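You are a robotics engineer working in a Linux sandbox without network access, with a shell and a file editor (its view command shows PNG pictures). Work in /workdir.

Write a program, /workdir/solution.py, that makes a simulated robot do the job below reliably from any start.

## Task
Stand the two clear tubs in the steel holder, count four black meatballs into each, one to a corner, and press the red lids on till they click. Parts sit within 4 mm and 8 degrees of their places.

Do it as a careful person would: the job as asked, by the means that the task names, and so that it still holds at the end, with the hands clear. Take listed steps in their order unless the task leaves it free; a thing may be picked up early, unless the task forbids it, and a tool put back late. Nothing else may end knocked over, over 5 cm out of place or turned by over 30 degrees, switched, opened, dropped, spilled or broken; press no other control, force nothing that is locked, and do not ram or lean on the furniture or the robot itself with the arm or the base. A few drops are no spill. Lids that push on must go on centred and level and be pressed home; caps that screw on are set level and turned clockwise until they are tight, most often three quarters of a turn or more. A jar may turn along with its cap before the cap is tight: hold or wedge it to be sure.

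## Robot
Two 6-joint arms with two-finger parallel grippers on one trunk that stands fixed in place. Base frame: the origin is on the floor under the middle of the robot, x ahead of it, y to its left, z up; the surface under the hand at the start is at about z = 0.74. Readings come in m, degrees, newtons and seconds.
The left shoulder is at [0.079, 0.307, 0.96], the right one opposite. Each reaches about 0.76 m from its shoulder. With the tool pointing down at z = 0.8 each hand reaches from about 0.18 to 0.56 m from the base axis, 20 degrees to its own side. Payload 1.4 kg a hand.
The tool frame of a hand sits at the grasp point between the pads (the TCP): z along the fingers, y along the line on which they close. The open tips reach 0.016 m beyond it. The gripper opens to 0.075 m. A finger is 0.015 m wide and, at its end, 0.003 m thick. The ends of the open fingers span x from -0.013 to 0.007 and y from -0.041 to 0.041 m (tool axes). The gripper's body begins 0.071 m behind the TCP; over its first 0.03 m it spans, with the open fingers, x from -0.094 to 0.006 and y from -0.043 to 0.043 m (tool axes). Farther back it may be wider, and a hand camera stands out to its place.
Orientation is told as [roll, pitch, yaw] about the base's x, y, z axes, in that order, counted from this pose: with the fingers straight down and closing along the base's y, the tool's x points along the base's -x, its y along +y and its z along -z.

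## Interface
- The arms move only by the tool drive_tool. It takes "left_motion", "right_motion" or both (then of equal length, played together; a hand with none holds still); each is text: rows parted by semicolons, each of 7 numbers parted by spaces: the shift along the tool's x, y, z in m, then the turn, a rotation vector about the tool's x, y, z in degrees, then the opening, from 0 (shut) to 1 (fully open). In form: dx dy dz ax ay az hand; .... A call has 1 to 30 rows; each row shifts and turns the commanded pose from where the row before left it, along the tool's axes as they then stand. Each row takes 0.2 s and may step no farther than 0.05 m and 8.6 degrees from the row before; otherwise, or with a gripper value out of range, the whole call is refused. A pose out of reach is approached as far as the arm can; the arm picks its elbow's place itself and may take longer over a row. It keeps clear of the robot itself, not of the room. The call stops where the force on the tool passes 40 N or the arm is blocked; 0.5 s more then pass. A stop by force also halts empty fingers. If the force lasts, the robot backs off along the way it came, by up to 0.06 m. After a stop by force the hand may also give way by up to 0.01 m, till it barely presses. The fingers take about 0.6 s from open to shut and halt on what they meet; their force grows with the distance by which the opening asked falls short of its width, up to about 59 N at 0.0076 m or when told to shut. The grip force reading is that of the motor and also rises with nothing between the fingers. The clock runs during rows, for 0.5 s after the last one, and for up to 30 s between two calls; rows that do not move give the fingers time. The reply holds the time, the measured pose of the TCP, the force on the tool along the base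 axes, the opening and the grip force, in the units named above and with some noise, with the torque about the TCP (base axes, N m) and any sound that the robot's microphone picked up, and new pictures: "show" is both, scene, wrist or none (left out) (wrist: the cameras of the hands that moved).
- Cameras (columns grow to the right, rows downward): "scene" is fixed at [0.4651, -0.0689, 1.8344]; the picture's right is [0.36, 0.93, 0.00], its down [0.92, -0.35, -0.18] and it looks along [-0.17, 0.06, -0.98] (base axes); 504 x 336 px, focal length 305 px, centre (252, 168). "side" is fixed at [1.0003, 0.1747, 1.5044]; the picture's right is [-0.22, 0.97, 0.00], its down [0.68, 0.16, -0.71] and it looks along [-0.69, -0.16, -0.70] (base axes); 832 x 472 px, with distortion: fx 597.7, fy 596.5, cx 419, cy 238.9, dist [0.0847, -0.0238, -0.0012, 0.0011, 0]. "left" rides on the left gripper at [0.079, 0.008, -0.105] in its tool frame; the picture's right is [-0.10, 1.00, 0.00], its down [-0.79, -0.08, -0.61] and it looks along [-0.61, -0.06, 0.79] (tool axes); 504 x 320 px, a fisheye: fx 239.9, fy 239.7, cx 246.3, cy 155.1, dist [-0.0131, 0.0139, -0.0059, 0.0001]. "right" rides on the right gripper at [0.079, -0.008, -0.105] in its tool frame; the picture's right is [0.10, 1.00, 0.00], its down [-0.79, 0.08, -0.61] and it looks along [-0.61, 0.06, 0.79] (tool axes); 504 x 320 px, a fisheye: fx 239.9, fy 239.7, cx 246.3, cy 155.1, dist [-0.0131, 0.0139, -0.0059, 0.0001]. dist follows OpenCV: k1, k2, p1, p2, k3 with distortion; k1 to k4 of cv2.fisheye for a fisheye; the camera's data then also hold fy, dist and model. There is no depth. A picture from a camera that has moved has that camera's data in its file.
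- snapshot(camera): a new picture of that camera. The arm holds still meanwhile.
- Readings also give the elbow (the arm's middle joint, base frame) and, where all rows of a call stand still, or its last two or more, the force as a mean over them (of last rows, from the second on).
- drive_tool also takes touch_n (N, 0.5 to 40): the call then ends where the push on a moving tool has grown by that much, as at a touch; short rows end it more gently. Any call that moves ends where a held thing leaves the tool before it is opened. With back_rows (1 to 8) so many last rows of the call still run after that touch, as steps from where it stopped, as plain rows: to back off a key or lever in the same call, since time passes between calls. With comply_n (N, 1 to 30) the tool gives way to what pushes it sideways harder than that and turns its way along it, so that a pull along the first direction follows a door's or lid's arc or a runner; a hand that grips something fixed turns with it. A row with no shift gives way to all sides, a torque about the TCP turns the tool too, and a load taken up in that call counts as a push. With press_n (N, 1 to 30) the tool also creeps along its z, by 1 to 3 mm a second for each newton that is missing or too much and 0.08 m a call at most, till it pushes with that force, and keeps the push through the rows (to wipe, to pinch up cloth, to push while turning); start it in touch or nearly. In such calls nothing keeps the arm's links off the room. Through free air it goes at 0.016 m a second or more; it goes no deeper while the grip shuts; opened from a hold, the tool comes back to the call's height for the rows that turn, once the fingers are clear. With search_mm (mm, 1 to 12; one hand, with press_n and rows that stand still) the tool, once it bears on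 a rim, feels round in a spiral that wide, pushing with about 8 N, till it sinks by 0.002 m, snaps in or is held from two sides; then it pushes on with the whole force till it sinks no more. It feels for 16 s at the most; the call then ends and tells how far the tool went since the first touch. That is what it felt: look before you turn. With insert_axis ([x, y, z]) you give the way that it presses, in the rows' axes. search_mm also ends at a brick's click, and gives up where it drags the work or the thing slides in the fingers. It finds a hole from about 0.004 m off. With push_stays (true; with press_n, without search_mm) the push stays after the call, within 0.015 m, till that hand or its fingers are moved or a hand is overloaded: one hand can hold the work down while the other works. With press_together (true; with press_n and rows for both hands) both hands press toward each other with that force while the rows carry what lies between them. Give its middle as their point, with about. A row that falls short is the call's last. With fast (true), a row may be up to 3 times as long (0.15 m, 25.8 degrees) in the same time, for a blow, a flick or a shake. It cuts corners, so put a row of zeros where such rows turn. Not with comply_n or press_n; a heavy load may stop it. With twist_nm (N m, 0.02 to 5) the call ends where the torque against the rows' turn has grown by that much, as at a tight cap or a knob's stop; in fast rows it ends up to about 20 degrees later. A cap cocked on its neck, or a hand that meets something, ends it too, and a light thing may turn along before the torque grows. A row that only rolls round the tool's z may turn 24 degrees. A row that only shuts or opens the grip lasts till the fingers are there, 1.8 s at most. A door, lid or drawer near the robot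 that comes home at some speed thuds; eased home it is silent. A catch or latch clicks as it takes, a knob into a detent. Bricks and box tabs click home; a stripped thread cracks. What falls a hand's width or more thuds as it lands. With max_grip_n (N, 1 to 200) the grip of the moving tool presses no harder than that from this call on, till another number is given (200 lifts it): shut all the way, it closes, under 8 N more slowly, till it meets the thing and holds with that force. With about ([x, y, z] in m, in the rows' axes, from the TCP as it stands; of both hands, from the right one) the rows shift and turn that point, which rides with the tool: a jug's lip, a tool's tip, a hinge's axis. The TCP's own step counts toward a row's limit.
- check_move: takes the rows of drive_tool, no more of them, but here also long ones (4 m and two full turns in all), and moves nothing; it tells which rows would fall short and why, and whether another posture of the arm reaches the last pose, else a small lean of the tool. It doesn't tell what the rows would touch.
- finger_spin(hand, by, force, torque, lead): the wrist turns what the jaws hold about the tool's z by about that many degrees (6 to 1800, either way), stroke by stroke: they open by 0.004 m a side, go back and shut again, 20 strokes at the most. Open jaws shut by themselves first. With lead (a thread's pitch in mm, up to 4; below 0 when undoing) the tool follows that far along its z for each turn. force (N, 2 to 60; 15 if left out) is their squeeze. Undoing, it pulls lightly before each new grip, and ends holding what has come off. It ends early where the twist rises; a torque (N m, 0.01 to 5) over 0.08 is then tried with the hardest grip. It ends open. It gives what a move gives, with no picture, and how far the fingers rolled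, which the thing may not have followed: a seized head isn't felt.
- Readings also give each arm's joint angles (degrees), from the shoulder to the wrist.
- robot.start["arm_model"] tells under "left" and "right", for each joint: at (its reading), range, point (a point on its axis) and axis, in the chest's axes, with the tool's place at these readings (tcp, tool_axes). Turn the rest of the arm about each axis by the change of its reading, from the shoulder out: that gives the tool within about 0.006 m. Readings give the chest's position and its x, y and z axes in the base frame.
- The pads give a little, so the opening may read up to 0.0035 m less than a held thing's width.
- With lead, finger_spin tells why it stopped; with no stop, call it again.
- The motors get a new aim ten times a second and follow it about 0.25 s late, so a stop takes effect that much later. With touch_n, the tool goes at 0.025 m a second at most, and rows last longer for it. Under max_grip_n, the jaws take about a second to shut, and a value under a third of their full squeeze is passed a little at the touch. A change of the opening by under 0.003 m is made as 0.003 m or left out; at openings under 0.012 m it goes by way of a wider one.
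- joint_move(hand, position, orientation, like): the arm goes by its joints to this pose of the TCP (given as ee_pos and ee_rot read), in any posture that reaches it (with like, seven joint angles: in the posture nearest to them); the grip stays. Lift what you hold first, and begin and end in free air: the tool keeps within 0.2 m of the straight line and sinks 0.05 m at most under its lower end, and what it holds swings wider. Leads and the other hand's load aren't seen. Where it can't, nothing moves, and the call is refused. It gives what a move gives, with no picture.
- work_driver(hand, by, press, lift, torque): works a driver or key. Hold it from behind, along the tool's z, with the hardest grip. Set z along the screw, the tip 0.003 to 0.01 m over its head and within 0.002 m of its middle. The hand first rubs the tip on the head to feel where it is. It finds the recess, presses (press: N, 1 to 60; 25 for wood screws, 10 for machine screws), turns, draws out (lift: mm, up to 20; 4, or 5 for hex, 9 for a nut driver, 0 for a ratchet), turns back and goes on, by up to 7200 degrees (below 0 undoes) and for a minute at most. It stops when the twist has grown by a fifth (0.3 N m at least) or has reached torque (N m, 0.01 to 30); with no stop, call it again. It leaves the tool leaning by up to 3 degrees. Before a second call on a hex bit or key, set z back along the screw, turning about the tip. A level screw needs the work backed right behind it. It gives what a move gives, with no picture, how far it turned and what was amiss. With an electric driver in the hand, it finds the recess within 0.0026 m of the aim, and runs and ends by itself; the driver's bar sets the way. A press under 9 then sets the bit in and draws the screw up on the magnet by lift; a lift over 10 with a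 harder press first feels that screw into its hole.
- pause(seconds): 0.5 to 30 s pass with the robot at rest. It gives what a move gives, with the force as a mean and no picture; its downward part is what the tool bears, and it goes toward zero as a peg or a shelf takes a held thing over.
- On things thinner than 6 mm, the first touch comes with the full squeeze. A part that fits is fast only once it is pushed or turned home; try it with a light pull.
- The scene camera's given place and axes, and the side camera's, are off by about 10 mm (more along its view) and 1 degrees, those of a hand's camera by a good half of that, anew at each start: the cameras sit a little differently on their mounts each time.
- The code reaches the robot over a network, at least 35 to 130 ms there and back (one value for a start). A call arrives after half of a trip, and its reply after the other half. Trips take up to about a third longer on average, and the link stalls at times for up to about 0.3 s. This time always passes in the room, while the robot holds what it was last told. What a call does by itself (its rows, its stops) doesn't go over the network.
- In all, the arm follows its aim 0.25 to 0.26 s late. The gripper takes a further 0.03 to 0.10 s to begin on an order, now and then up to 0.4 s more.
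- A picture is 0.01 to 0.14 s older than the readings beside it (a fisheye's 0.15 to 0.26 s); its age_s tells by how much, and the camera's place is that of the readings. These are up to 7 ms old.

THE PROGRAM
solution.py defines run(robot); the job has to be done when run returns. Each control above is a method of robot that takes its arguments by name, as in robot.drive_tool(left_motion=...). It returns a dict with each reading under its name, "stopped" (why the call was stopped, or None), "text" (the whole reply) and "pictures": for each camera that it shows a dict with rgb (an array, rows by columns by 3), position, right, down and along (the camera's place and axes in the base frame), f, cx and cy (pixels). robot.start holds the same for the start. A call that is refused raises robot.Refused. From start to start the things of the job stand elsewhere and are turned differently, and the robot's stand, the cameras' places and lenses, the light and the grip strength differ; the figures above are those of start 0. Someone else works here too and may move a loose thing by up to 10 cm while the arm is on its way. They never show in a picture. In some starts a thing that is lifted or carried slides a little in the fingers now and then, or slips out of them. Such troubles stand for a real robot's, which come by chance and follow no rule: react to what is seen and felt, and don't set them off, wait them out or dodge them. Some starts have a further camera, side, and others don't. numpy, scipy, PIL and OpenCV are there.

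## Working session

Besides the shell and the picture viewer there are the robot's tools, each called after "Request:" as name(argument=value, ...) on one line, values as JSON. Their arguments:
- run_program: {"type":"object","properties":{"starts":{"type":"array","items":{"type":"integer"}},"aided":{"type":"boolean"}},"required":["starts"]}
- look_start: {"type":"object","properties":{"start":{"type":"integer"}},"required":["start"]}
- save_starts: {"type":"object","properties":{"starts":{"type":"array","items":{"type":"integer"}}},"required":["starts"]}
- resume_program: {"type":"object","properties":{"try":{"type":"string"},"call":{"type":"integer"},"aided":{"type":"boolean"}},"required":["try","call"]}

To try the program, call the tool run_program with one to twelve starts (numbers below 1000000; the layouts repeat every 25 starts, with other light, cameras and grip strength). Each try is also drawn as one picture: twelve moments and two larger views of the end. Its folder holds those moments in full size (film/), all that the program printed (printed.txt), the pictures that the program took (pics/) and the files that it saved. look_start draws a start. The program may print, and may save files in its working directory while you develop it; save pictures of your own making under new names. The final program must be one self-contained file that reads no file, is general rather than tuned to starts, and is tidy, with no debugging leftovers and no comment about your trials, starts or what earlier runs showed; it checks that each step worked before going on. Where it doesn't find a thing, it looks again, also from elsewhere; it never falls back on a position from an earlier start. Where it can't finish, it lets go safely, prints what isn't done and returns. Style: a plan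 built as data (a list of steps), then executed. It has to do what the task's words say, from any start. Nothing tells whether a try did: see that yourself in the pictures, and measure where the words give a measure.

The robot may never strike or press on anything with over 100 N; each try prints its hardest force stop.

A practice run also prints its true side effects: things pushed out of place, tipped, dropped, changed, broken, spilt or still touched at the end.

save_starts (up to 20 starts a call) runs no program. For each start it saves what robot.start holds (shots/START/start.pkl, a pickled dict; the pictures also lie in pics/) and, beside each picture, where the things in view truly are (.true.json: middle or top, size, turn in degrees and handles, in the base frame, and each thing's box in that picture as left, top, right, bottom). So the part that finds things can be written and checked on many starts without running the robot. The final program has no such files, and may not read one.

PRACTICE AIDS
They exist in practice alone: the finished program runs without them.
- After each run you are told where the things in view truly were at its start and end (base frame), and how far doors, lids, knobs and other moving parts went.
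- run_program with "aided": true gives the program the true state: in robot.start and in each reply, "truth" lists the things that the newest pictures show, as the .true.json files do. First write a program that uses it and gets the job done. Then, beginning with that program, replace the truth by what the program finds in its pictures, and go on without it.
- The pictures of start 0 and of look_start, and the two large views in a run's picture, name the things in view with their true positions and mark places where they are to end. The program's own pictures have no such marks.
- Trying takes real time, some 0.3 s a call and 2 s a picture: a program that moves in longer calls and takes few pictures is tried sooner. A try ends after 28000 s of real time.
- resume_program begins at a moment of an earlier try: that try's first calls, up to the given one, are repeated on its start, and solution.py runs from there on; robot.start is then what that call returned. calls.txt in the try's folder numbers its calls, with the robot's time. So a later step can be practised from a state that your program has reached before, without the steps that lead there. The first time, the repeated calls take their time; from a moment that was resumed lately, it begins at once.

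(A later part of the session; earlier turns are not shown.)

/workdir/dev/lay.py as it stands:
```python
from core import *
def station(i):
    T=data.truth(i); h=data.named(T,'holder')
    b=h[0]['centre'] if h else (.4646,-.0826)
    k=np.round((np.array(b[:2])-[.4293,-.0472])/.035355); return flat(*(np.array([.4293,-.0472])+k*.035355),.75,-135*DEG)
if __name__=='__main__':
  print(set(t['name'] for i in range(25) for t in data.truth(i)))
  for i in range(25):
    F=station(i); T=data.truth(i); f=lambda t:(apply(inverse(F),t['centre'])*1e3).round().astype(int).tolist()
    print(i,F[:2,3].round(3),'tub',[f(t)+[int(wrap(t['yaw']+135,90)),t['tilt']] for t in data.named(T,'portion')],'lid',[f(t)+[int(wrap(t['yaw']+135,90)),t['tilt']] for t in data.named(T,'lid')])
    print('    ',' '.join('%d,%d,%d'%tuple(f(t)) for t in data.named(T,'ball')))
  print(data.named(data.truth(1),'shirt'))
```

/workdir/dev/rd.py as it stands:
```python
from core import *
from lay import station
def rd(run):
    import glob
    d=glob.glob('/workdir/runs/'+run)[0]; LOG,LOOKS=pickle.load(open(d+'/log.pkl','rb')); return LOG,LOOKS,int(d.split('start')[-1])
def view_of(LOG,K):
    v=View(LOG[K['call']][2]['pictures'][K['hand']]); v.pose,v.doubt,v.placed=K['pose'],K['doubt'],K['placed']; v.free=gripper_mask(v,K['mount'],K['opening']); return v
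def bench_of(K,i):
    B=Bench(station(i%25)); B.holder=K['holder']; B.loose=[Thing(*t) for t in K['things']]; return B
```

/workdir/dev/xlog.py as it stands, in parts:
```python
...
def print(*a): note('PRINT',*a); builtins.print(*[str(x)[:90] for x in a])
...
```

```bash
cd /workdir; grep -nE "=====|inspect|PRINT|MOVED|hooked|>>|grasp" runs/022_start613/notes.txt | cut -c1-230
```

```text
1:[0] ===== find the things cpu 1
5:[8] ===== stand tub 1 in the holder cpu 19
6:[8] grasp left tub [-59, -122, 0] cost 12.1 open 75 lean 27 yaw 180
17:[13] grasp left tub [-59, -122, 0] cost 9.6 open 75 lean 35 yaw 180
21:[14] grasp left tub [-60, -120, -1] cost 8.7 open 75 lean 34 yaw 179
40:[25] hooked [-2.   1.2  1.1]
49:[30] inspect False err [-0.3  0.1 -0.6] yaw 1.0 tilt 0.0/0 [] []
50:[30] ===== stand tub 2 in the holder cpu 31
51:[30] grasp right tub [44, -110, 0] cost 6.7 open 75 lean 0 yaw -12
63:[36] grasp right tub [44, -110, 0] cost 2.4 open 75 lean 0 yaw -12
67:[37] grasp right tub [45, -109, 0] cost 2.1 open 75 lean 0 yaw -12
86:[49] hooked [ 2.9 -1.8 -0.6]
95:[54] inspect False err [-0.1  0.8 -0.6] yaw 0.0 tilt 0.0/0 [] []
96:[54] ===== put ball 1 into tub 1 cpu 40
97:[54] grasp right ball [61, 121, 14] cost 7.7 open 43 lean 35 yaw -75
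102:[56] grasp right ball [63, 118, 14] cost 7.2 open 43 lean 35 yaw -75
117:[65] grasp right ball [170, -12, 13] cost 7.3 open 43 lean 34 yaw -75
122:[67] grasp right ball [171, -12, 13] cost 7.5 open 43 lean 35 yaw -75
147:[90] inspect False err [-0.2  0.  -0.6] yaw 1.0 tilt 0.0/0 [[-13.4, 16.1]] [[-13, 16, 15]]
148:[90] ===== put ball 2 into tub 1 cpu 54
149:[90] grasp right ball [129, 57, 13] cost 3.4 open 43 lean 27 yaw -120
154:[92] grasp right ball [129, 57, 13] cost 2.9 open 43 lean 27 yaw -120
173:[105] inspect False err [-1.8  0.4 -0.6] yaw 1.0 tilt 0.0/0 [[-11.5, 15.7], [15.1, -15.3]] [[16, -16, 15], [-11, 15, 15]]
174:[105] ===== see that 2 balls sit in the corners of tub 1 cpu 62
177:[106] inspect False err [-1.1  0.5 -0.6] yaw 1.0 tilt 0.0/0 [[-12.7, 15.7], [14.9, -15.3]] [[15, -16, 15], [-12, 15, 15]]
193:[122] inspect False err [-0.4  0.3 -0.6] yaw 0.0 tilt 0.0/0 [[-17.6, 17.1], [17.1, -17.3]] [[17, -19, 15], [-17, 16, 15]]
194:[122] ===== put ball 3 into tub 1 cpu 65
195:[122] grasp right ball [140, -7, 13] cost 7.2 open 43 lean 28 yaw -75
200:[124] grasp right ball [141, -8, 13] cost 6.6 open 43 lean 28 yaw -75
221:[142] inspect False err [-1.8 -0.4 -0.6] yaw 0.0 tilt 0.0/0 [[-16.7, 17.5], [17.4, -17.4], [-11.3, -17.2]] [[19, -18, 15], [-11, -18, 15], [-16, 17, 15]]
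222:[142] ===== put ball 4 into tub 1 cpu 73
223:[142] grasp left ball [-160, -101, 3] cost 10.7 open 43 lean 35 yaw -135
229:[145] grasp left ball [-159, -105, 3] cost 7.4 open 43 lean 35 yaw -135
244:[155] grasp left ball [20, -132, 14] cost 7.3 open 43 lean 35 yaw -164
249:[157] grasp left ball [18, -134, 13] cost 7.4 open 43 lean 35 yaw -165
271:[170] inspect False err [-0.1 -0.5 -0.6] yaw 0.0 tilt 0.0/0 [[-18.8, 17.8], [16.0, -16.6], [-13.1, -18.1], [13.9, 15.3]] [[18, -17, 15], [-13, -18, 15], [-17, 18, 15], [14, 16, 14]]
272:[170] ===== see that 4 balls sit in the corners of tub 1 cpu 89
275:[171] inspect False err [ 0.2 -0.5 -0.6] yaw 0.0 tilt 0.0/0 [[-18.1, 17.3], [16.3, -17.5], [-12.9, -18.8], [13.8, 14.3]] [[18, -17, 15], [-13, -18, 15], [-17, 18, 15], [14, 16, 14]]
291:[183] inspect False err [-0.1  0.2 -0.6] yaw 0.0 tilt 0.0/0 [[-18.1, 16.4], [16.8, -17.9], [-13.0, -19.3], [16.1, 16.6]] [[18, -17, 15], [-13, -19, 15], [-17, 17, 15], [16, 18, 14]]
292:[183] PRINT see that 4 balls sit in the corners of tub 1: a ball lies off its place
306:[193] inspect False err [-1.4  1.4 -0.6] yaw 0.0 tilt 0.0/0 [[-17.6, 16.4], [17.6, -18.1], [-12.6, -21.0], [16.4, 15.0]] [[19, -18, 15], [-12, -20, 15], [-16, 15, 15], [18, 15, 14]]
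307:[193] PRINT see that 4 balls sit in the corners of tub 1: a ball lies off its place
329:[221] inspect False err [-0.3  1.1 -0.6] yaw 0.0 tilt 0.0/0 [[-18.8, 15.6], [16.6, -17.9], [-17.0, -20.3], [18.4, 16.6]] [[18, -17, 15], [-17, -20, 15], [-17, 15, 15], [18, 17, 14]]
330:[221] ===== put ball 1 into tub 2 cpu 96
331:[221] grasp left ball [-128, -40, 13] cost 8.1 open 43 lean 35 yaw -135
336:[223] grasp left ball [-128, -42, 13] cost 7.4 open 43 lean 35 yaw -135
351:[234] grasp right ball [50, -133, 13] cost 4.5 open 43 lean 19 yaw -89
357:[237] grasp right ball [50, -132, 13] cost 1.6 open 43 lean 19 yaw -90
376:[248] inspect True err [ 0.3 -0.2 -0.6] yaw 0.0 tilt 0.0/0 [[-16.8, 15.5]] [[-17, 16, 15]]
377:[248] ===== put ball 2 into tub 2 cpu 108
378:[248] grasp left ball [-166, -6, 3] cost 14.3 open 43 lean 46 yaw -135
385:[253] grasp left ball [-166, -8, 3] cost 10.9 open 43 lean 41 yaw -135
401:[265] grasp left ball [80, -132, 15] cost 2.8 open 43 lean 28 yaw -164
406:[267] grasp left ball [81, -135, 13] cost 3.2 open 43 lean 27 yaw -150
431:[288] inspect True err [-0.1 -0.4 -0.6] yaw 0.0 tilt 0.0/0 [[-16.8, 15.2], [13.6, -11.8]] [[-17, 15, 15], [14, -12, 15]]
432:[288] ===== see that 2 balls sit in the corners of tub 2 cpu 122
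449:[303] inspect True err [ 0.2  0.2 -0.6] yaw 0.0 tilt 0.0/0 [[-18.8, 16.9], [16.7, -15.4]] [[-19, 17, 15], [16, -15, 15]]
450:[303] ===== put ball 3 into tub 2 cpu 125
451:[303] grasp right ball [66, -113, 13] cost 0.7 open 43 lean 10 yaw 180
456:[305] grasp right ball [66, -113, 13] cost 0.4 open 43 lean 10 yaw 180
477:[317] inspect True err [ 0.2  0.1 -0.6] yaw 0.0 tilt 0.0/0 [[-19.1, 16.8], [17.7, -14.9], [-12.4, -15.6]] [[-19, 17, 15], [17, -14, 15], [-13, -16, 15]]
478:[317] ===== put ball 4 into tub 2 cpu 132
479:[317] grasp right ball [113, -94, 13] cost 1.3 open 43 lean 0 yaw -90
484:[319] grasp right ball [113, -94, 13] cost 0.1 open 43 lean 0 yaw -90
503:[334] inspect True err [-0.   0.3 -0.6] yaw 0.0 tilt 0.0/0 [[-19.0, 16.8], [18.1, -15.6], [-12.5, -15.4], [15.2, 13.1]] [[-19, 16, 15], [18, -15, 15], [13, 12, 15], [-13, -16, 15]]
504:[334] ===== see that 4 balls sit in the corners of tub 2 cpu 139
518:[344] inspect True err [-0.  -0.4 -0.6] yaw 0.0 tilt 0.0/0 [[-19.0, 16.9], [17.4, -15.3], [-14.9, -17.9], [17.1, 15.2]] [[-19, 17, 15], [18, -14, 15], [16, 15, 15], [-15, -17, 15]]
519:[344] ===== press the lid onto tub 1 cpu 142
520:[344] grasp right lid [159, 140, 0] cost 6.7 open 42 lean 34 yaw -163
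525:[346] grasp right lid [160, 140, 0] cost 5.1 open 42 lean 35 yaw -163
543:[358] hooked [-7.4 -8.  -5.7]
545:[360]    >> stopped in row 6 (right hand): the arm was blocked; the commanded pose is now the measured one ['stopped in row 6 (right hand): the arm was blocked; the commanded pose is now the measured one']
549:[365] PRINT press the lid onto tub 1: the lid did not click
558:[371] hooked [-7.3  8.5 -5. ]
560:[373]    >> stopped in row 6 (right hand): the arm was blocked; the commanded pose is now the measured one ['stopped in row 6 (right hand): the arm was blocked; the commanded pose is now the measured one']
569:[383] PRINT press the lid onto tub 1: the lid did not click
570:[383] grasp right lid [170, 138, 1] cost 5.9 open 42 lean 35 yaw -119
574:[384] grasp right lid [170, 139, 0] cost 4.9 open 42 lean 34 yaw -120
594:[398] hooked [-8.1  9.1 -5.5]
596:[400]    >> stopped in row 6 (right hand): the arm was blocked; the commanded pose is now the measured one ['stopped in row 6 (right hand): the arm was blocked; the commanded pose is now the measured one']
600:[405] PRINT press the lid onto tub 1: the lid did not click
609:[412] hooked [-8.3 10.6 -3.8]
611:[414]    >> stopped in row 6 (right hand): the arm was blocked; the commanded pose is now the measured one ['stopped in row 6 (right hand): the arm was blocked; the commanded pose is now the measured one']
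620:[424] PRINT press the lid onto tub 1: the lid did not click
621:[424] grasp right lid [164, -83, 1] cost 7.0 open 42 lean 40 yaw -89
625:[425] grasp right lid [163, -83, 1] cost 6.8 open 42 lean 40 yaw -90
643:[435] hooked [-9.  -9.3 -4.7]
645:[437]    >> stopped in row 6 (right hand): the arm was blocked; the commanded pose is now the measured one ['stopped in row 6 (right hand): the arm was blocked; the commanded pose is now the measured one']
649:[442] PRINT press the lid onto tub 1: the lid did not click
660:[454] hooked [-8.4  9.4 -3. ]
661:[455]    >> stopped in row 6 (right hand): the arm was blocked; the commanded pose is now the measured one ['stopped in row 6 (right hand): the arm was blocked; the commanded pose is now the measured one']
663:[457]    >> stopped in row 15 (right hand): the force on the tool passed its limit at 40 N (the readings are from after the stop); the commanded pose is now the measured one ['stopped in row 15 (right hand): the force on the t
671:[465] PRINT press the lid onto tub 1: the lid did not click
672:[465] grasp right lid [168, -70, 2] cost 8.0 open 42 lean 41 yaw -120
676:[466] grasp right lid [170, -72, 0] cost 7.1 open 42 lean 40 yaw -119
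694:[478] hooked [-9.2 -9.5 -4.3]
696:[480]    >> stopped in row 6 (right hand): the arm was blocked; the commanded pose is now the measured one ['stopped in row 6 (right hand): the arm was blocked; the commanded pose is now the measured one']
700:[485] PRINT press the lid onto tub 1: the lid did not click
709:[494] hooked [ -8.4 -10.7  -5.5]
711:[496]    >> stopped in row 6 (right hand): the arm was blocked; the commanded pose is now the measured one ['stopped in row 6 (right hand): the arm was blocked; the commanded pose is now the measured one']
713:[498] MOVED tub holder [4. 2. 0.] -135.0
714:[498] MOVED grey work board [3. 2. 0.] -135.0
722:[506] PRINT press the lid onto tub 1: the lid did not click
723:[506] grasp right lid [167, -73, 4] cost 9.0 open 42 lean 46 yaw -149
727:[507] grasp right lid [167, -71, 0] cost 7.9 open 42 lean 45 yaw -150
745:[520] hooked [-7.2 -8.7 -5.9]
747:[522]    >> stopped in row 6 (right hand): the arm was blocked (hand on something outside); the commanded pose is now the measured one ['stopped in row 6 (right hand): the arm was blocked (hand on something outside); the comma
751:[527] PRINT press the lid onto tub 1: the lid did not click
762:[537] hooked [-8.7  9.6 -3.1]
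764:[539]    >> stopped in row 6 (right hand): the arm was blocked; the commanded pose is now the measured one ['stopped in row 6 (right hand): the arm was blocked; the commanded pose is now the measured one']
773:[549] PRINT press the lid onto tub 1: the lid did not click
774:[549] ===== press the lid onto tub 2 cpu 178
775:[549] grasp right lid [169, -72, 3] cost 2.6 open 42 lean 0 yaw 0
779:[550] grasp right lid [173, -72, 0] cost 1.4 open 42 lean 10 yaw 0
784:[551] PRINT press the lid onto tub 2: the right hand does not get to its place
785:[551] grasp right lid [169, 139, 2] cost 1.1 open 42 lean 0 yaw -30
789:[552] grasp right lid [170, 137, -1] cost 1.0 open 42 lean 0 yaw -30
809:[566] hooked [-5.4 -4.7 -3.4]
811:[568]    >> None ['heard: snap']
816:[572] PRINT not done: press the lid onto tub 1
```

View /workdir/runs/022_start613/film.png

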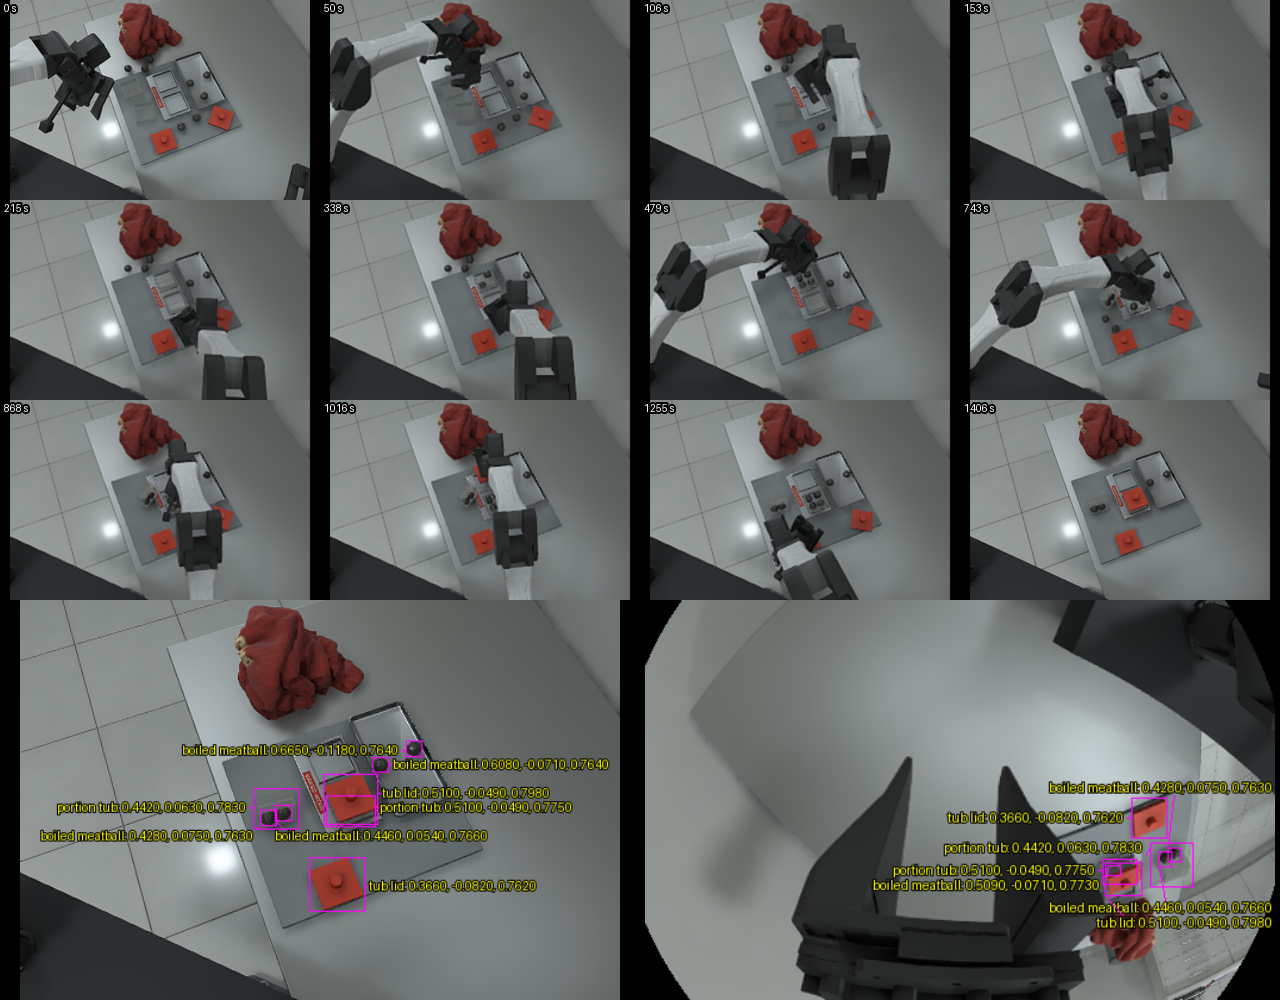

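```bash
cd /workdir; sed -n 292,378p runs/022_start613/notes.txt | cut -c1-250; cd dev; python - <<'EOF'
from rd import *
LOG,LOOKS,s=rd('022_start613'); last=None
for c,(n,k,r) in enumerate(LOG):
    T=[t for t in r.get('truth') or [] if 'portion' in t['name']]
    now=[(t['centre'],t['tilt']) for t in T if t['centre'][1]>-.03]
    if 190<c<300 and now and (last is None or np.abs(np.subtract(now[0][0],last)).max()>.002): print(c,r.get('clock'),now,r.get('heard')); last=now[0][0]
EOF
```

```text
[183] PRINT see that 4 balls sit in the corners of tub 1: a ball lies off its place
[184]   fingers 0.0 -> 0.0 0.1N
[185]   travel 1 [-47, 3, 64] [-0.1  0.4 -0.   0.3  0.1 -0. ]
[185] look l 0.78/123 local [0.2 1.8 0.1 0.  0.1 0. ] 
[186]   glide [-0.9 -2.2 -1.6 -0.2  0.   0.2] F [ 0.2  0.9 -0.5]
[186] look l 0.79/139 local [-0.1  1.7 -0.5 -0.2  0.4 -0.2] 
[187]   trim 1 True [-0.9 -0.8 -0.1 -0.1 -0.2  0.2]
[188]   fingers 8.9 -> 8.0 0.0N
[189]   fingers 12.2 -> 12.0 0.0N
[190]   fingers 15.5 -> 15.7 0.0N
[191]   fingers 0.0 -> 0.0 39.9N
[192]   glide [ 0.8 -2.3 -1.3 -0.5 -0.2  0.1] F [-1.   2.1  0.1]
[193]   travel 1 [-40, -3, 97] [ 0.1 -0.7  1.2  0.6  0.   0.2]
[193] look l 0.74/102 local [ 2.7  1.6  0.5  0.   0.4 -0. ] 
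[193] inspect False err [-1.4  1.4 -0.6] yaw 0.0 tilt 0.0/0 [[-17.6, 16.4], [17.6, -18.1], [-12.6, -21.0], [16.4, 15.0]] [[19, -18, 15], [-12, -20, 15], [-16, 15, 15], [18, 15, 14]]
[193] PRINT see that 4 balls sit in the corners of tub 1: a ball lies off its place
[194]   fingers 0.0 -> 0.0 40.4N
[195]   travel 1 [-48, 7, 64] [-0.2  0.3  0.3 -0.1  0.  -0.1]
[195] look l 0.77/124 local [0.2 1.1 0.3 0.  0.3 0. ] 
[196]   glide [-0.2 -1.8  1.6  0.1  0.   0.1] F [ 2.4 -2.9 -0.3]
[196] look l 0.81/142 local [-0.5  1.  -0.2 -0.3  0.4 -0.2] 
[202]   trim 6 False [ 0.9 -2.  -4.   0.3 -0.7  0.7]
[203]   glide [ 0.8 -1.9 -1.2 -0.5 -0.2 -0. ] F [-1.1  1.1  0.2]
[204]   glide [-0.3 -2.5 -4.5 -0.6 -0.1 -0. ] F [-1.2  2.3  0.2]
[204] look l 0.80/134 local [ 1.   1.6  0.1 -0.2  0.4 -0.1] 
[210]   trim 6 False [ 0.4 -1.  -3.   0.2 -0.2 -0.1]
[211]   glide [ 1.8 -4.8 -3.7 -1.1 -0.4  0. ] F [-0.1  0.4 -0.4]
[212]   glide [-0.3 -1.6 -0.1 -0.4 -0.1 -0. ] F [-0.7  1.  -0.1]
[212] look l 0.81/138 local [ 0.9  1.1  0.  -0.2  0.4 -0.1] 
[215]   trim 3 True [-0.7  0.8  0.8  0.2 -0.4  0.7]
[216]   fingers 7.9 -> 8.0 0.1N
[217]   fingers 11.2 -> 11.0 0.0N
[218]   fingers 14.5 -> 14.1 0.1N
[219]   fingers 0.0 -> 0.0 10.5N
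[220]   glide [ 0.8 -2.1 -2.3 -0.7 -0.3  0. ] F [-0.2 -1.2 -0.9]
[221]   travel 1 [-32, -13, 82] [-0.  -0.9 -0.6 -0.9 -0.1 -0.1]
[221] look l 0.73/150 local [-0.6  0.1  0.3  0.1  0.  -0.2] 
[221] inspect False err [-0.3  1.1 -0.6] yaw 0.0 tilt 0.0/0 [[-18.8, 15.6], [16.6, -17.9], [-17.0, -20.3], [18.4, 16.6]] [[18, -17, 15], [-17, -20, 15], [-17, 15, 15], [18, 17, 14]]
[221] ===== put ball 1 into tub 2 cpu 96
[221] grasp left ball [-128, -40, 13] cost 8.1 open 43 lean 35 yaw -135
[222]   fingers 43.0 -> 43.5 0.1N
[223]   travel 1 [-123, -44, 77] [-0.2 -0.1  0.   0.1 -0.4 -0.4]
[223] look l 0.68/97 local [ 1.9 -0.  -0.4 -0.2  0.5  0. ] 
[223]   shown ['ball 1.91 err [-1.3  0.4 -0. ]', 'ball[-166, -6]']
[223] grasp left ball [-128, -42, 13] cost 7.4 open 43 lean 35 yaw -135
[224]   glide [-1.1 -0.1 -1.3 -0.1  0.   0. ] F [ 0.4 -2.8 -0.1]
[224] look l 0.75/120 local [ 0.9  0.1  0.1 -0.1  0.6 -0.1] 
[224]   shown ['ball 1.92 err [-0.7 -0.6 -0. ]']
[225]   trim 1 True [ 0.2  0.1 -1.8 -0.  -0.6 -0.2]
[226]   glide [ 0.2 -2.8 -2.3 -0.4 -0.1 -0. ] F [-0.5  0.2 -0.6]
[227]   trim 1 True [-0.  -1.  -1.8  0.2 -0.2 -0.1]
[228]   fingers 0.0 -> 27.4 8.3N
[228] look l 0.74/107 local [ 0.7 -0.2 -0.2  0.1  0.5 -0.3] held err [-1.4 -1.2  0. ] in [ 1.4  1.1 11.9]
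[229]   glide [ 1.7 -3.5 -6.2 -0.8 -0.3 -0. ] F [ 0.4 -1.3 -0.2]
[230]   travel 1 [56, -135, 52] [-0.1 -0.3  0.2  0.1 -0.1 -0.3]
[230] look l 0.75/102 local [-0.4 -2.2  1.6  0.  -0.3  0.2] held err [-0.2 -2.6  0.5] in [ 1.4  1.1 11.9]
[231]   glide [ 0.3  0.3  0.1 -0.   0.1 -0.1] F [1.1 0.6 2.2]
[233]   fingers 37.0 -> 37.3 0.1N
[234]   glide [ 1.  -4.6 -3.2 -0.9 -0.1 -0.1] F [-1.3  0.6  0.3]
[234] grasp right ball [50, -133, 13] cost 4.5 open 43 lean 19 yaw -89
[235]   travel 1 [-134, -555, 273] [-0.5  0.7 -0.4  1.3  0.1 -1. ]
[236]   fingers 43.0 -> 42.9 0.1N
[237]   travel 1 [54, -134, 78] [-0.2  0.3 -0.5  0.5 -0.  -0.1]
[237] look r 0.78/138 local [-1.6 -1.1 -0.8  0.  -0.1  0.1] 
[237]   shown ['ball 2.06 err [-0.2 -1.3 -0. ]']
[237] grasp right ball [50, -132, 13] cost 1.6 open 43 lean 19 yaw -90
[238]   glide [-0.5  0.9  0.5  0.   0.4  0.1] F [-2.1 -0.   0.2]
[238] look r 0.81/134 local [-1.1 -1.1 -1.1 -0.  -0.2  0.1] 
[238]   shown ['ball 2.10 err [-0.5 -1.4 -0. ]']
[238]   trim 0 True [-0.3  0.9  0.7  0.   0.6  0.1]
[239]   glide [-0.2 -0.4 -1.1 -0.   0.1  0.2] F [0.6 0.  0.3]
[239]   trim 0 True [-0.2 -0.4 -1.1 -0.   0.1  0.2]
[240]   fingers 0.0 -> 28.5 7.6N
[240] look r 0.82/124 local [-1.2  0.4 -0.9  0.  -0.3  0.1] held err [-0.1 -0.9  0. ] in [ 0.1  0.4 12. ]
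[241]   glide [ 1.2 -1.2  0.5 -0.  -0.1  0. ] F [-1.3 -0.1 -0.1]
[242]   travel 1 [38, 27, 83] [ 0.3 -0.3  0.8 -0.7 -0.1  0.3]
[242] look r 0.79/150 local [-0.3  1.2  0.3 -0.  -0.1 -0.1] held err [-0.2  1.   0.7] in [ 0.1  0.4 12. ]
[243]   glide [ 0.  -1.3 -0.3  0.  -0.1  0.4] F [-1.4  0.7 -0.5]
[243] look r 0.74/160 local [ 0.1  0.8  0.7  0.1  0.1 -0. ] held err [0.1 1.2 0.6] in [ 0.1  0.4 12. ]
[245]   trim 2 True [ 0.4 -0.4 -1.   0.5 -0.4  0.8]
[246]   fingers 36.5 -> 36.5 0.1N
[247]   glide [-0.   0.2  2.5  0.1  0.3 -0. ] F [-1.1 -0.1 -0.2]
[248]   travel 1 [66, 40, 89] [ 0.1 -0.1  0.1 -0.  -0.1  0.1]
[248] look r 0.74/142 local [-2.   0.4  1.6 -0.1 -0.3 -0.3] 
[248] inspect True err [ 0.3 -0.2 -0.6] yaw 0.0 tilt 0.0/0 [[-16.8, 15.5]] [[-17, 16, 15]]
[248] ===== put ball 2 into tub 2 cpu 108
[248] grasp left ball [-166, -6, 3] cost 14.3 open 43 lean 46 yaw -135
191 492.9 [([0.576, 0.016, 0.775], 0)] None
260 667.5 [([0.483, 0.042, 0.789], 86)] None
```

```bash
cd /workdir; sed -n 378,432p runs/022_start613/notes.txt | cut -c1-250; cd dev; python - <<'EOF'
from rd import *
LOG,LOOKS,s=rd('022_start613'); last=None
for c,(n,k,r) in enumerate(LOG):
    T=[t for t in r.get('truth') or [] if 'portion' in t['name']]
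    now=[(t['centre'],t['tilt']) for t in T if t['centre'][1]>-.03]
    if 247<c<264: print(c,r.get('clock'),now,r.get('heard'),list(r.get('pictures',{})),r['left_ee_pos'],r['left_ee_rot'],r['left_wrist_force'],len(k.get('left_motion','').split(';')))
EOF
cat show.py; python show.py 022_start613 250,251,252,253,254,255,256,257,258,259,260 1
```

```text
[248] grasp left ball [-166, -6, 3] cost 14.3 open 43 lean 46 yaw -135
[249]   travel 1 [502, 140, 272] [-0.2  0.1 -0.1  0.2  0.1 -0.1]
[250]   fingers 43.0 -> 43.4 0.1N
[252]   travel 2 [-164, -7, 75] [ 0.1  0.   1.6 -0.5 -0.1  0.1]
[253] look l 0.74/38 local [ 0.4  1.5  0.9 -0.3  0.   0.2] 
[253] look l 0.74/38 local [ 0.4  1.5  0.9 -0.3  0.   0.2] 
[253]   shown ['ball 1.83 err [-3.2 -0.4 -0. ]']
[253] grasp left ball [-166, -8, 3] cost 10.9 open 43 lean 41 yaw -135
[254]   glide [ 1.  -1.9 -4.1 -0.4 -0.3  0.1] F [ 0.5 -0.5 -0.2]
[254] look l 0.74/53 local [ 0.3  1.2  0.3 -0.   0.   0.2] 
[254]   shown ['ball 1.92 err [-1.7  0.3 -0. ]']
[255]   trim 1 True [ 0.1 -0.1 -1.9  0.2  0.6  0.1]
[256]   glide [ 1.  -3.2 -1.8 -0.6 -0.   0.2] F [ 0.2  0.6 -0.6]
[257]   trim 1 True [ 0.8 -1.  -0.5 -0.   0.2 -0.2]
[258]   fingers 0.0 -> 26.7 6.6N
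[258] look l 0.72/60 local [-0.1 -1.1  1.  -0.  -0.1  0.1] held err [-2.  -0.6  0. ] in [ 1.5 -0.1 10.7]
[259]   glide [ 3.4 -2.  -2.9 -0.5 -0.4 -0.3] F [-0.2  0.8 -0.5]
[260]   travel 1 [80, -138, 55] [ 0.3  0.5 -0.3  0.3  0.1  0.1]
[261] look l UNPLACED local [0. 0. 0. 0. 0. 0.] held err [-0.3  3.5 -0.4] in [ 1.5 -0.1 10.7]
[261] look l UNPLACED local [0. 0. 0. 0. 0. 0.] held err [-0.3  3.5 -0.4] in [ 1.5 -0.1 10.7]
[262]   glide [-0.2 -0.5 -2.  -0.5  0.  -0. ] F [0.6 0.1 0.6]
[264]   fingers 37.0 -> 36.6 0.0N
[265]   glide [ 0.4 -2.3 -1.9 -0.5 -0.  -0. ] F [ 0.2  1.2 -0.1]
[265] grasp left ball [80, -132, 15] cost 2.8 open 43 lean 28 yaw -164
[266]   fingers 43.0 -> 42.7 0.1N
[267]   travel 1 [81, -134, 82] [0.1 0.1 0.2 0.5 0.1 0.2]
[267] look l 0.65/108 local [-1.4 -1.   1.2  0.1 -0.4  0.2] 
[267]   shown ['ball 1.83 err [ 0.7 -0.2 -0. ]', 'ball[114, -94]', 'ball[66, -113]', 'lid[159, -84]']
[267] grasp left ball [81, -135, 13] cost 3.2 open 43 lean 27 yaw -150
[268]   glide [ 1.8 -1.4 -1.1 -0.4  0.1 -0. ] F [0.1 0.9 0.8]
[268] look l 0.76/97 local [-0.3 -1.9  0.7  0.3 -0.5  0.3] 
[268]   shown ['ball 1.90 err [ 0.8 -0.8 -0. ]']
[269]   trim 1 True [ 0.2 -1.  -0.6  0.1  1.1  0.1]
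[270]   glide [ 1.1 -2.  -2.  -0.5  0.  -0.1] F [-0.8 -0.9 -0.7]
[271]   trim 1 True [-0.1  0.  -1.5 -0.   0.5  0. ]
[272]   fingers 0.0 -> 27.7 5.8N
[272] look l 0.69/97 local [-0.8 -0.6  0.5  0.1 -0.5  0.2] held err [0.9 0.  0. ] in [-0.4  0.  12.1]
[273]   glide [-0.1 -1.5 -1.5 -0.4  0.2  0.1] F [-0.6 -1.1 -0.4]
[274]   travel 1 [66, -7, 87] [-0.1  0.5  0.   0.5 -0.   0. ]
[274] look l 0.70/148 local [ 0.2 -1.  -0.4 -0.2 -0.3  0. ] held err [ 0.5 -1.7  0.3] in [-0.4  0.  12.1]
[275]   glide [ 0.2 -1.3  1.   0.1 -0.2 -0.1] F [-0.3 -2.4 -1.1]
[275] look l 0.67/151 local [ 0.4 -1.8 -0.1  0.1 -0.4  0.1] held err [ 0.4 -2.   0.6] in [-0.4  0.  12.1]
[281]   trim 6 False [-0.  -1.2 -3.8  0.6 -0.   0.3]
[282]   glide [ 0.3 -3.7 -2.5 -0.6  0.   0. ] F [0.1 2.4 0.1]
[283]   glide [-0.2 -1.8  1.2 -0.1  0.1 -0.1] F [-0.4  0.2 -0.9]
[283] look l 0.67/150 local [ 1.3 -1.4  0.1  0.  -0.3  0.1] held err [ 0.3 -1.8  0.8] in [-0.4  0.  12.1]
[284]   trim 1 True [ 0.2 -0.6  0.7  0.6 -0.1  0.3]
[285] look l 0.68/150 local [ 0.1 -1.8  0.2  0.1 -0.4  0. ] held err [ 0.2 -2.1  0.1] in [-0.4  0.  12.1]
[285]   trim 0 True [ 0.   0.5  1.1  0.7 -0.1  0.3]
[286]   fingers 35.7 -> 35.7 0.0N
[287]   glide [ 0.  -2.5 -1.7 -0.4 -0.   0. ] F [0.5 3.  0.2]
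[288]   travel 1 [16, -22, 84] [-0.1 -0.3  1.  -0.3 -0.1  0.1]
[288] look l 0.76/168 local [-1.6  0.4  0.8 -0.1 -0.1  0. ] 
[288] inspect True err [-0.1 -0.4 -0.6] yaw 0.0 tilt 0.0/0 [[-16.8, 15.2], [13.6, -11.8]] [[-17, 15, 15], [14, -12, 15]]
[288] ===== see that 2 balls sit in the corners of tub 2 cpu 122
248 630.1 [([0.576, 0.016, 0.775], 0)] None ['right'] [0.2448, 0.4519, 1.0199] [1.7, 2.1, 80.1] [-0.6, -0.4, -0.1] 1
249 637.5 [([0.576, 0.016, 0.775], 0)] None [] [0.2448, 0.4519, 1.02] [1.7, 2.1, 80.1] [0.5, 0.1, -0.8] 1
250 638.6 [([0.576, 0.016, 0.775], 0)] None [] [0.2447, 0.4521, 1.02] [1.7, 2.1, 80.1] [-0.3, 0.1, -0.9] 2
251 645.6 [([0.576, 0.016, 0.775], 0)] None [] [0.6605, 0.1027, 0.8213] [3.3, -45.0, -3.4] [-1.6, 0.1, 1.0] 30
252 646.4 [([0.576, 0.016, 0.775], 0)] None ['left'] [0.6564, 0.1064, 0.8153] [3.5, -44.1, -3.4] [2.3, -1.1, 0.8] 1
253 647.4 [([0.576, 0.016, 0.775], 0)] None ['left'] [0.6563, 0.1064, 0.8152] [3.5, -44.1, -3.4] [2.0, -1.1, -0.1] 1
254 651.3 [([0.576, 0.016, 0.775], 0)] None ['left'] [0.6506, 0.1156, 0.7808] [3.4, -37.9, -2.8] [-0.7, 0.0, -0.2] 9
255 653.4 [([0.576, 0.016, 0.775], 0)] None [] [0.6477, 0.1142, 0.7791] [2.9, -36.9, -2.8] [-4.7, 1.8, 0.5] 6
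256 655.9 [([0.576, 0.016, 0.775], 0)] None [] [0.6503, 0.1112, 0.7533] [3.0, -38.0, -3.0] [0.3, -0.6, -0.6] 9
257 657.8 [([0.576, 0.016, 0.775], 0)] None [] [0.6483, 0.1133, 0.7519] [3.3, -37.4, -2.6] [-1.3, 0.2, 0.0] 6
258 660.0 [([0.576, 0.016, 0.775], 0)] None ['left'] [0.6485, 0.1129, 0.7522] [3.3, -37.4, -2.6] [-1.1, 0.7, 0.2] 2
259 662.5 [([0.576, 0.016, 0.775], 0)] None [] [0.652, 0.1105, 0.7897] [3.3, -38.4, -2.7] [0.7, -0.5, -0.5] 8
260 667.5 [([0.483, 0.042, 0.789], 86)] None ['left'] [0.3888, 0.0367, 0.7933] [2.1, -37.7, -32.1] [-0.8, 0.4, -1.1] 18
261 668.5 [([0.483, 0.042, 0.789], 86)] None ['left'] [0.3887, 0.0365, 0.7934] [2.2, -37.7, -32.1] [-0.2, 0.3, -0.9] 1
262 670.9 [([0.483, 0.042, 0.789], 86)] None [] [0.3866, 0.0365, 0.7644] [1.9, -37.7, -32.0] [-0.3, -0.5, 0.6] 8
263 672.0 [([0.483, 0.042, 0.789], 86)] None [] [0.3872, 0.0366, 0.7644] [1.9, -37.8, -31.9] [-0.2, -0.7, 0.0] 2
import sys,pickle,numpy as np,cv2
run=sys.argv[1]; calls=sys.argv[2].split(','); sc=float(sys.argv[3]) if len(sys.argv)>3 else 1.5
crop=eval(sys.argv[4]) if len(sys.argv)>4 else None
LOG,LOOKS=pickle.load(open(f'/workdir/runs/{run}/log.pkl','rb'))
ims=[]
for c in calls:
    for n,p in LOG[int(c)][2].get('pictures',{}).items():
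        im=np.array(p['rgb'])[:,:,::-1]
        im=cv2.resize(im,(504,320)) if im.shape[0]!=320 else im
        if crop: im=im[crop[1]:crop[3],crop[0]:crop[2]]
        im=cv2.resize(im,None,fx=sc,fy=sc,interpolation=cv2.INTER_CUBIC); cv2.putText(im,c,(5,20),0,.7,(0,255,0),2); ims.append(im)
w=max(1,min(len(ims),int(1550/ims[0].shape[1])))
while len(ims)%w: ims.append(ims[0]*0)
cv2.imwrite('/tmp/show.png',np.vstack([np.hstack(ims[i:i+w]) for i in range(0,len(ims),w)]))
```

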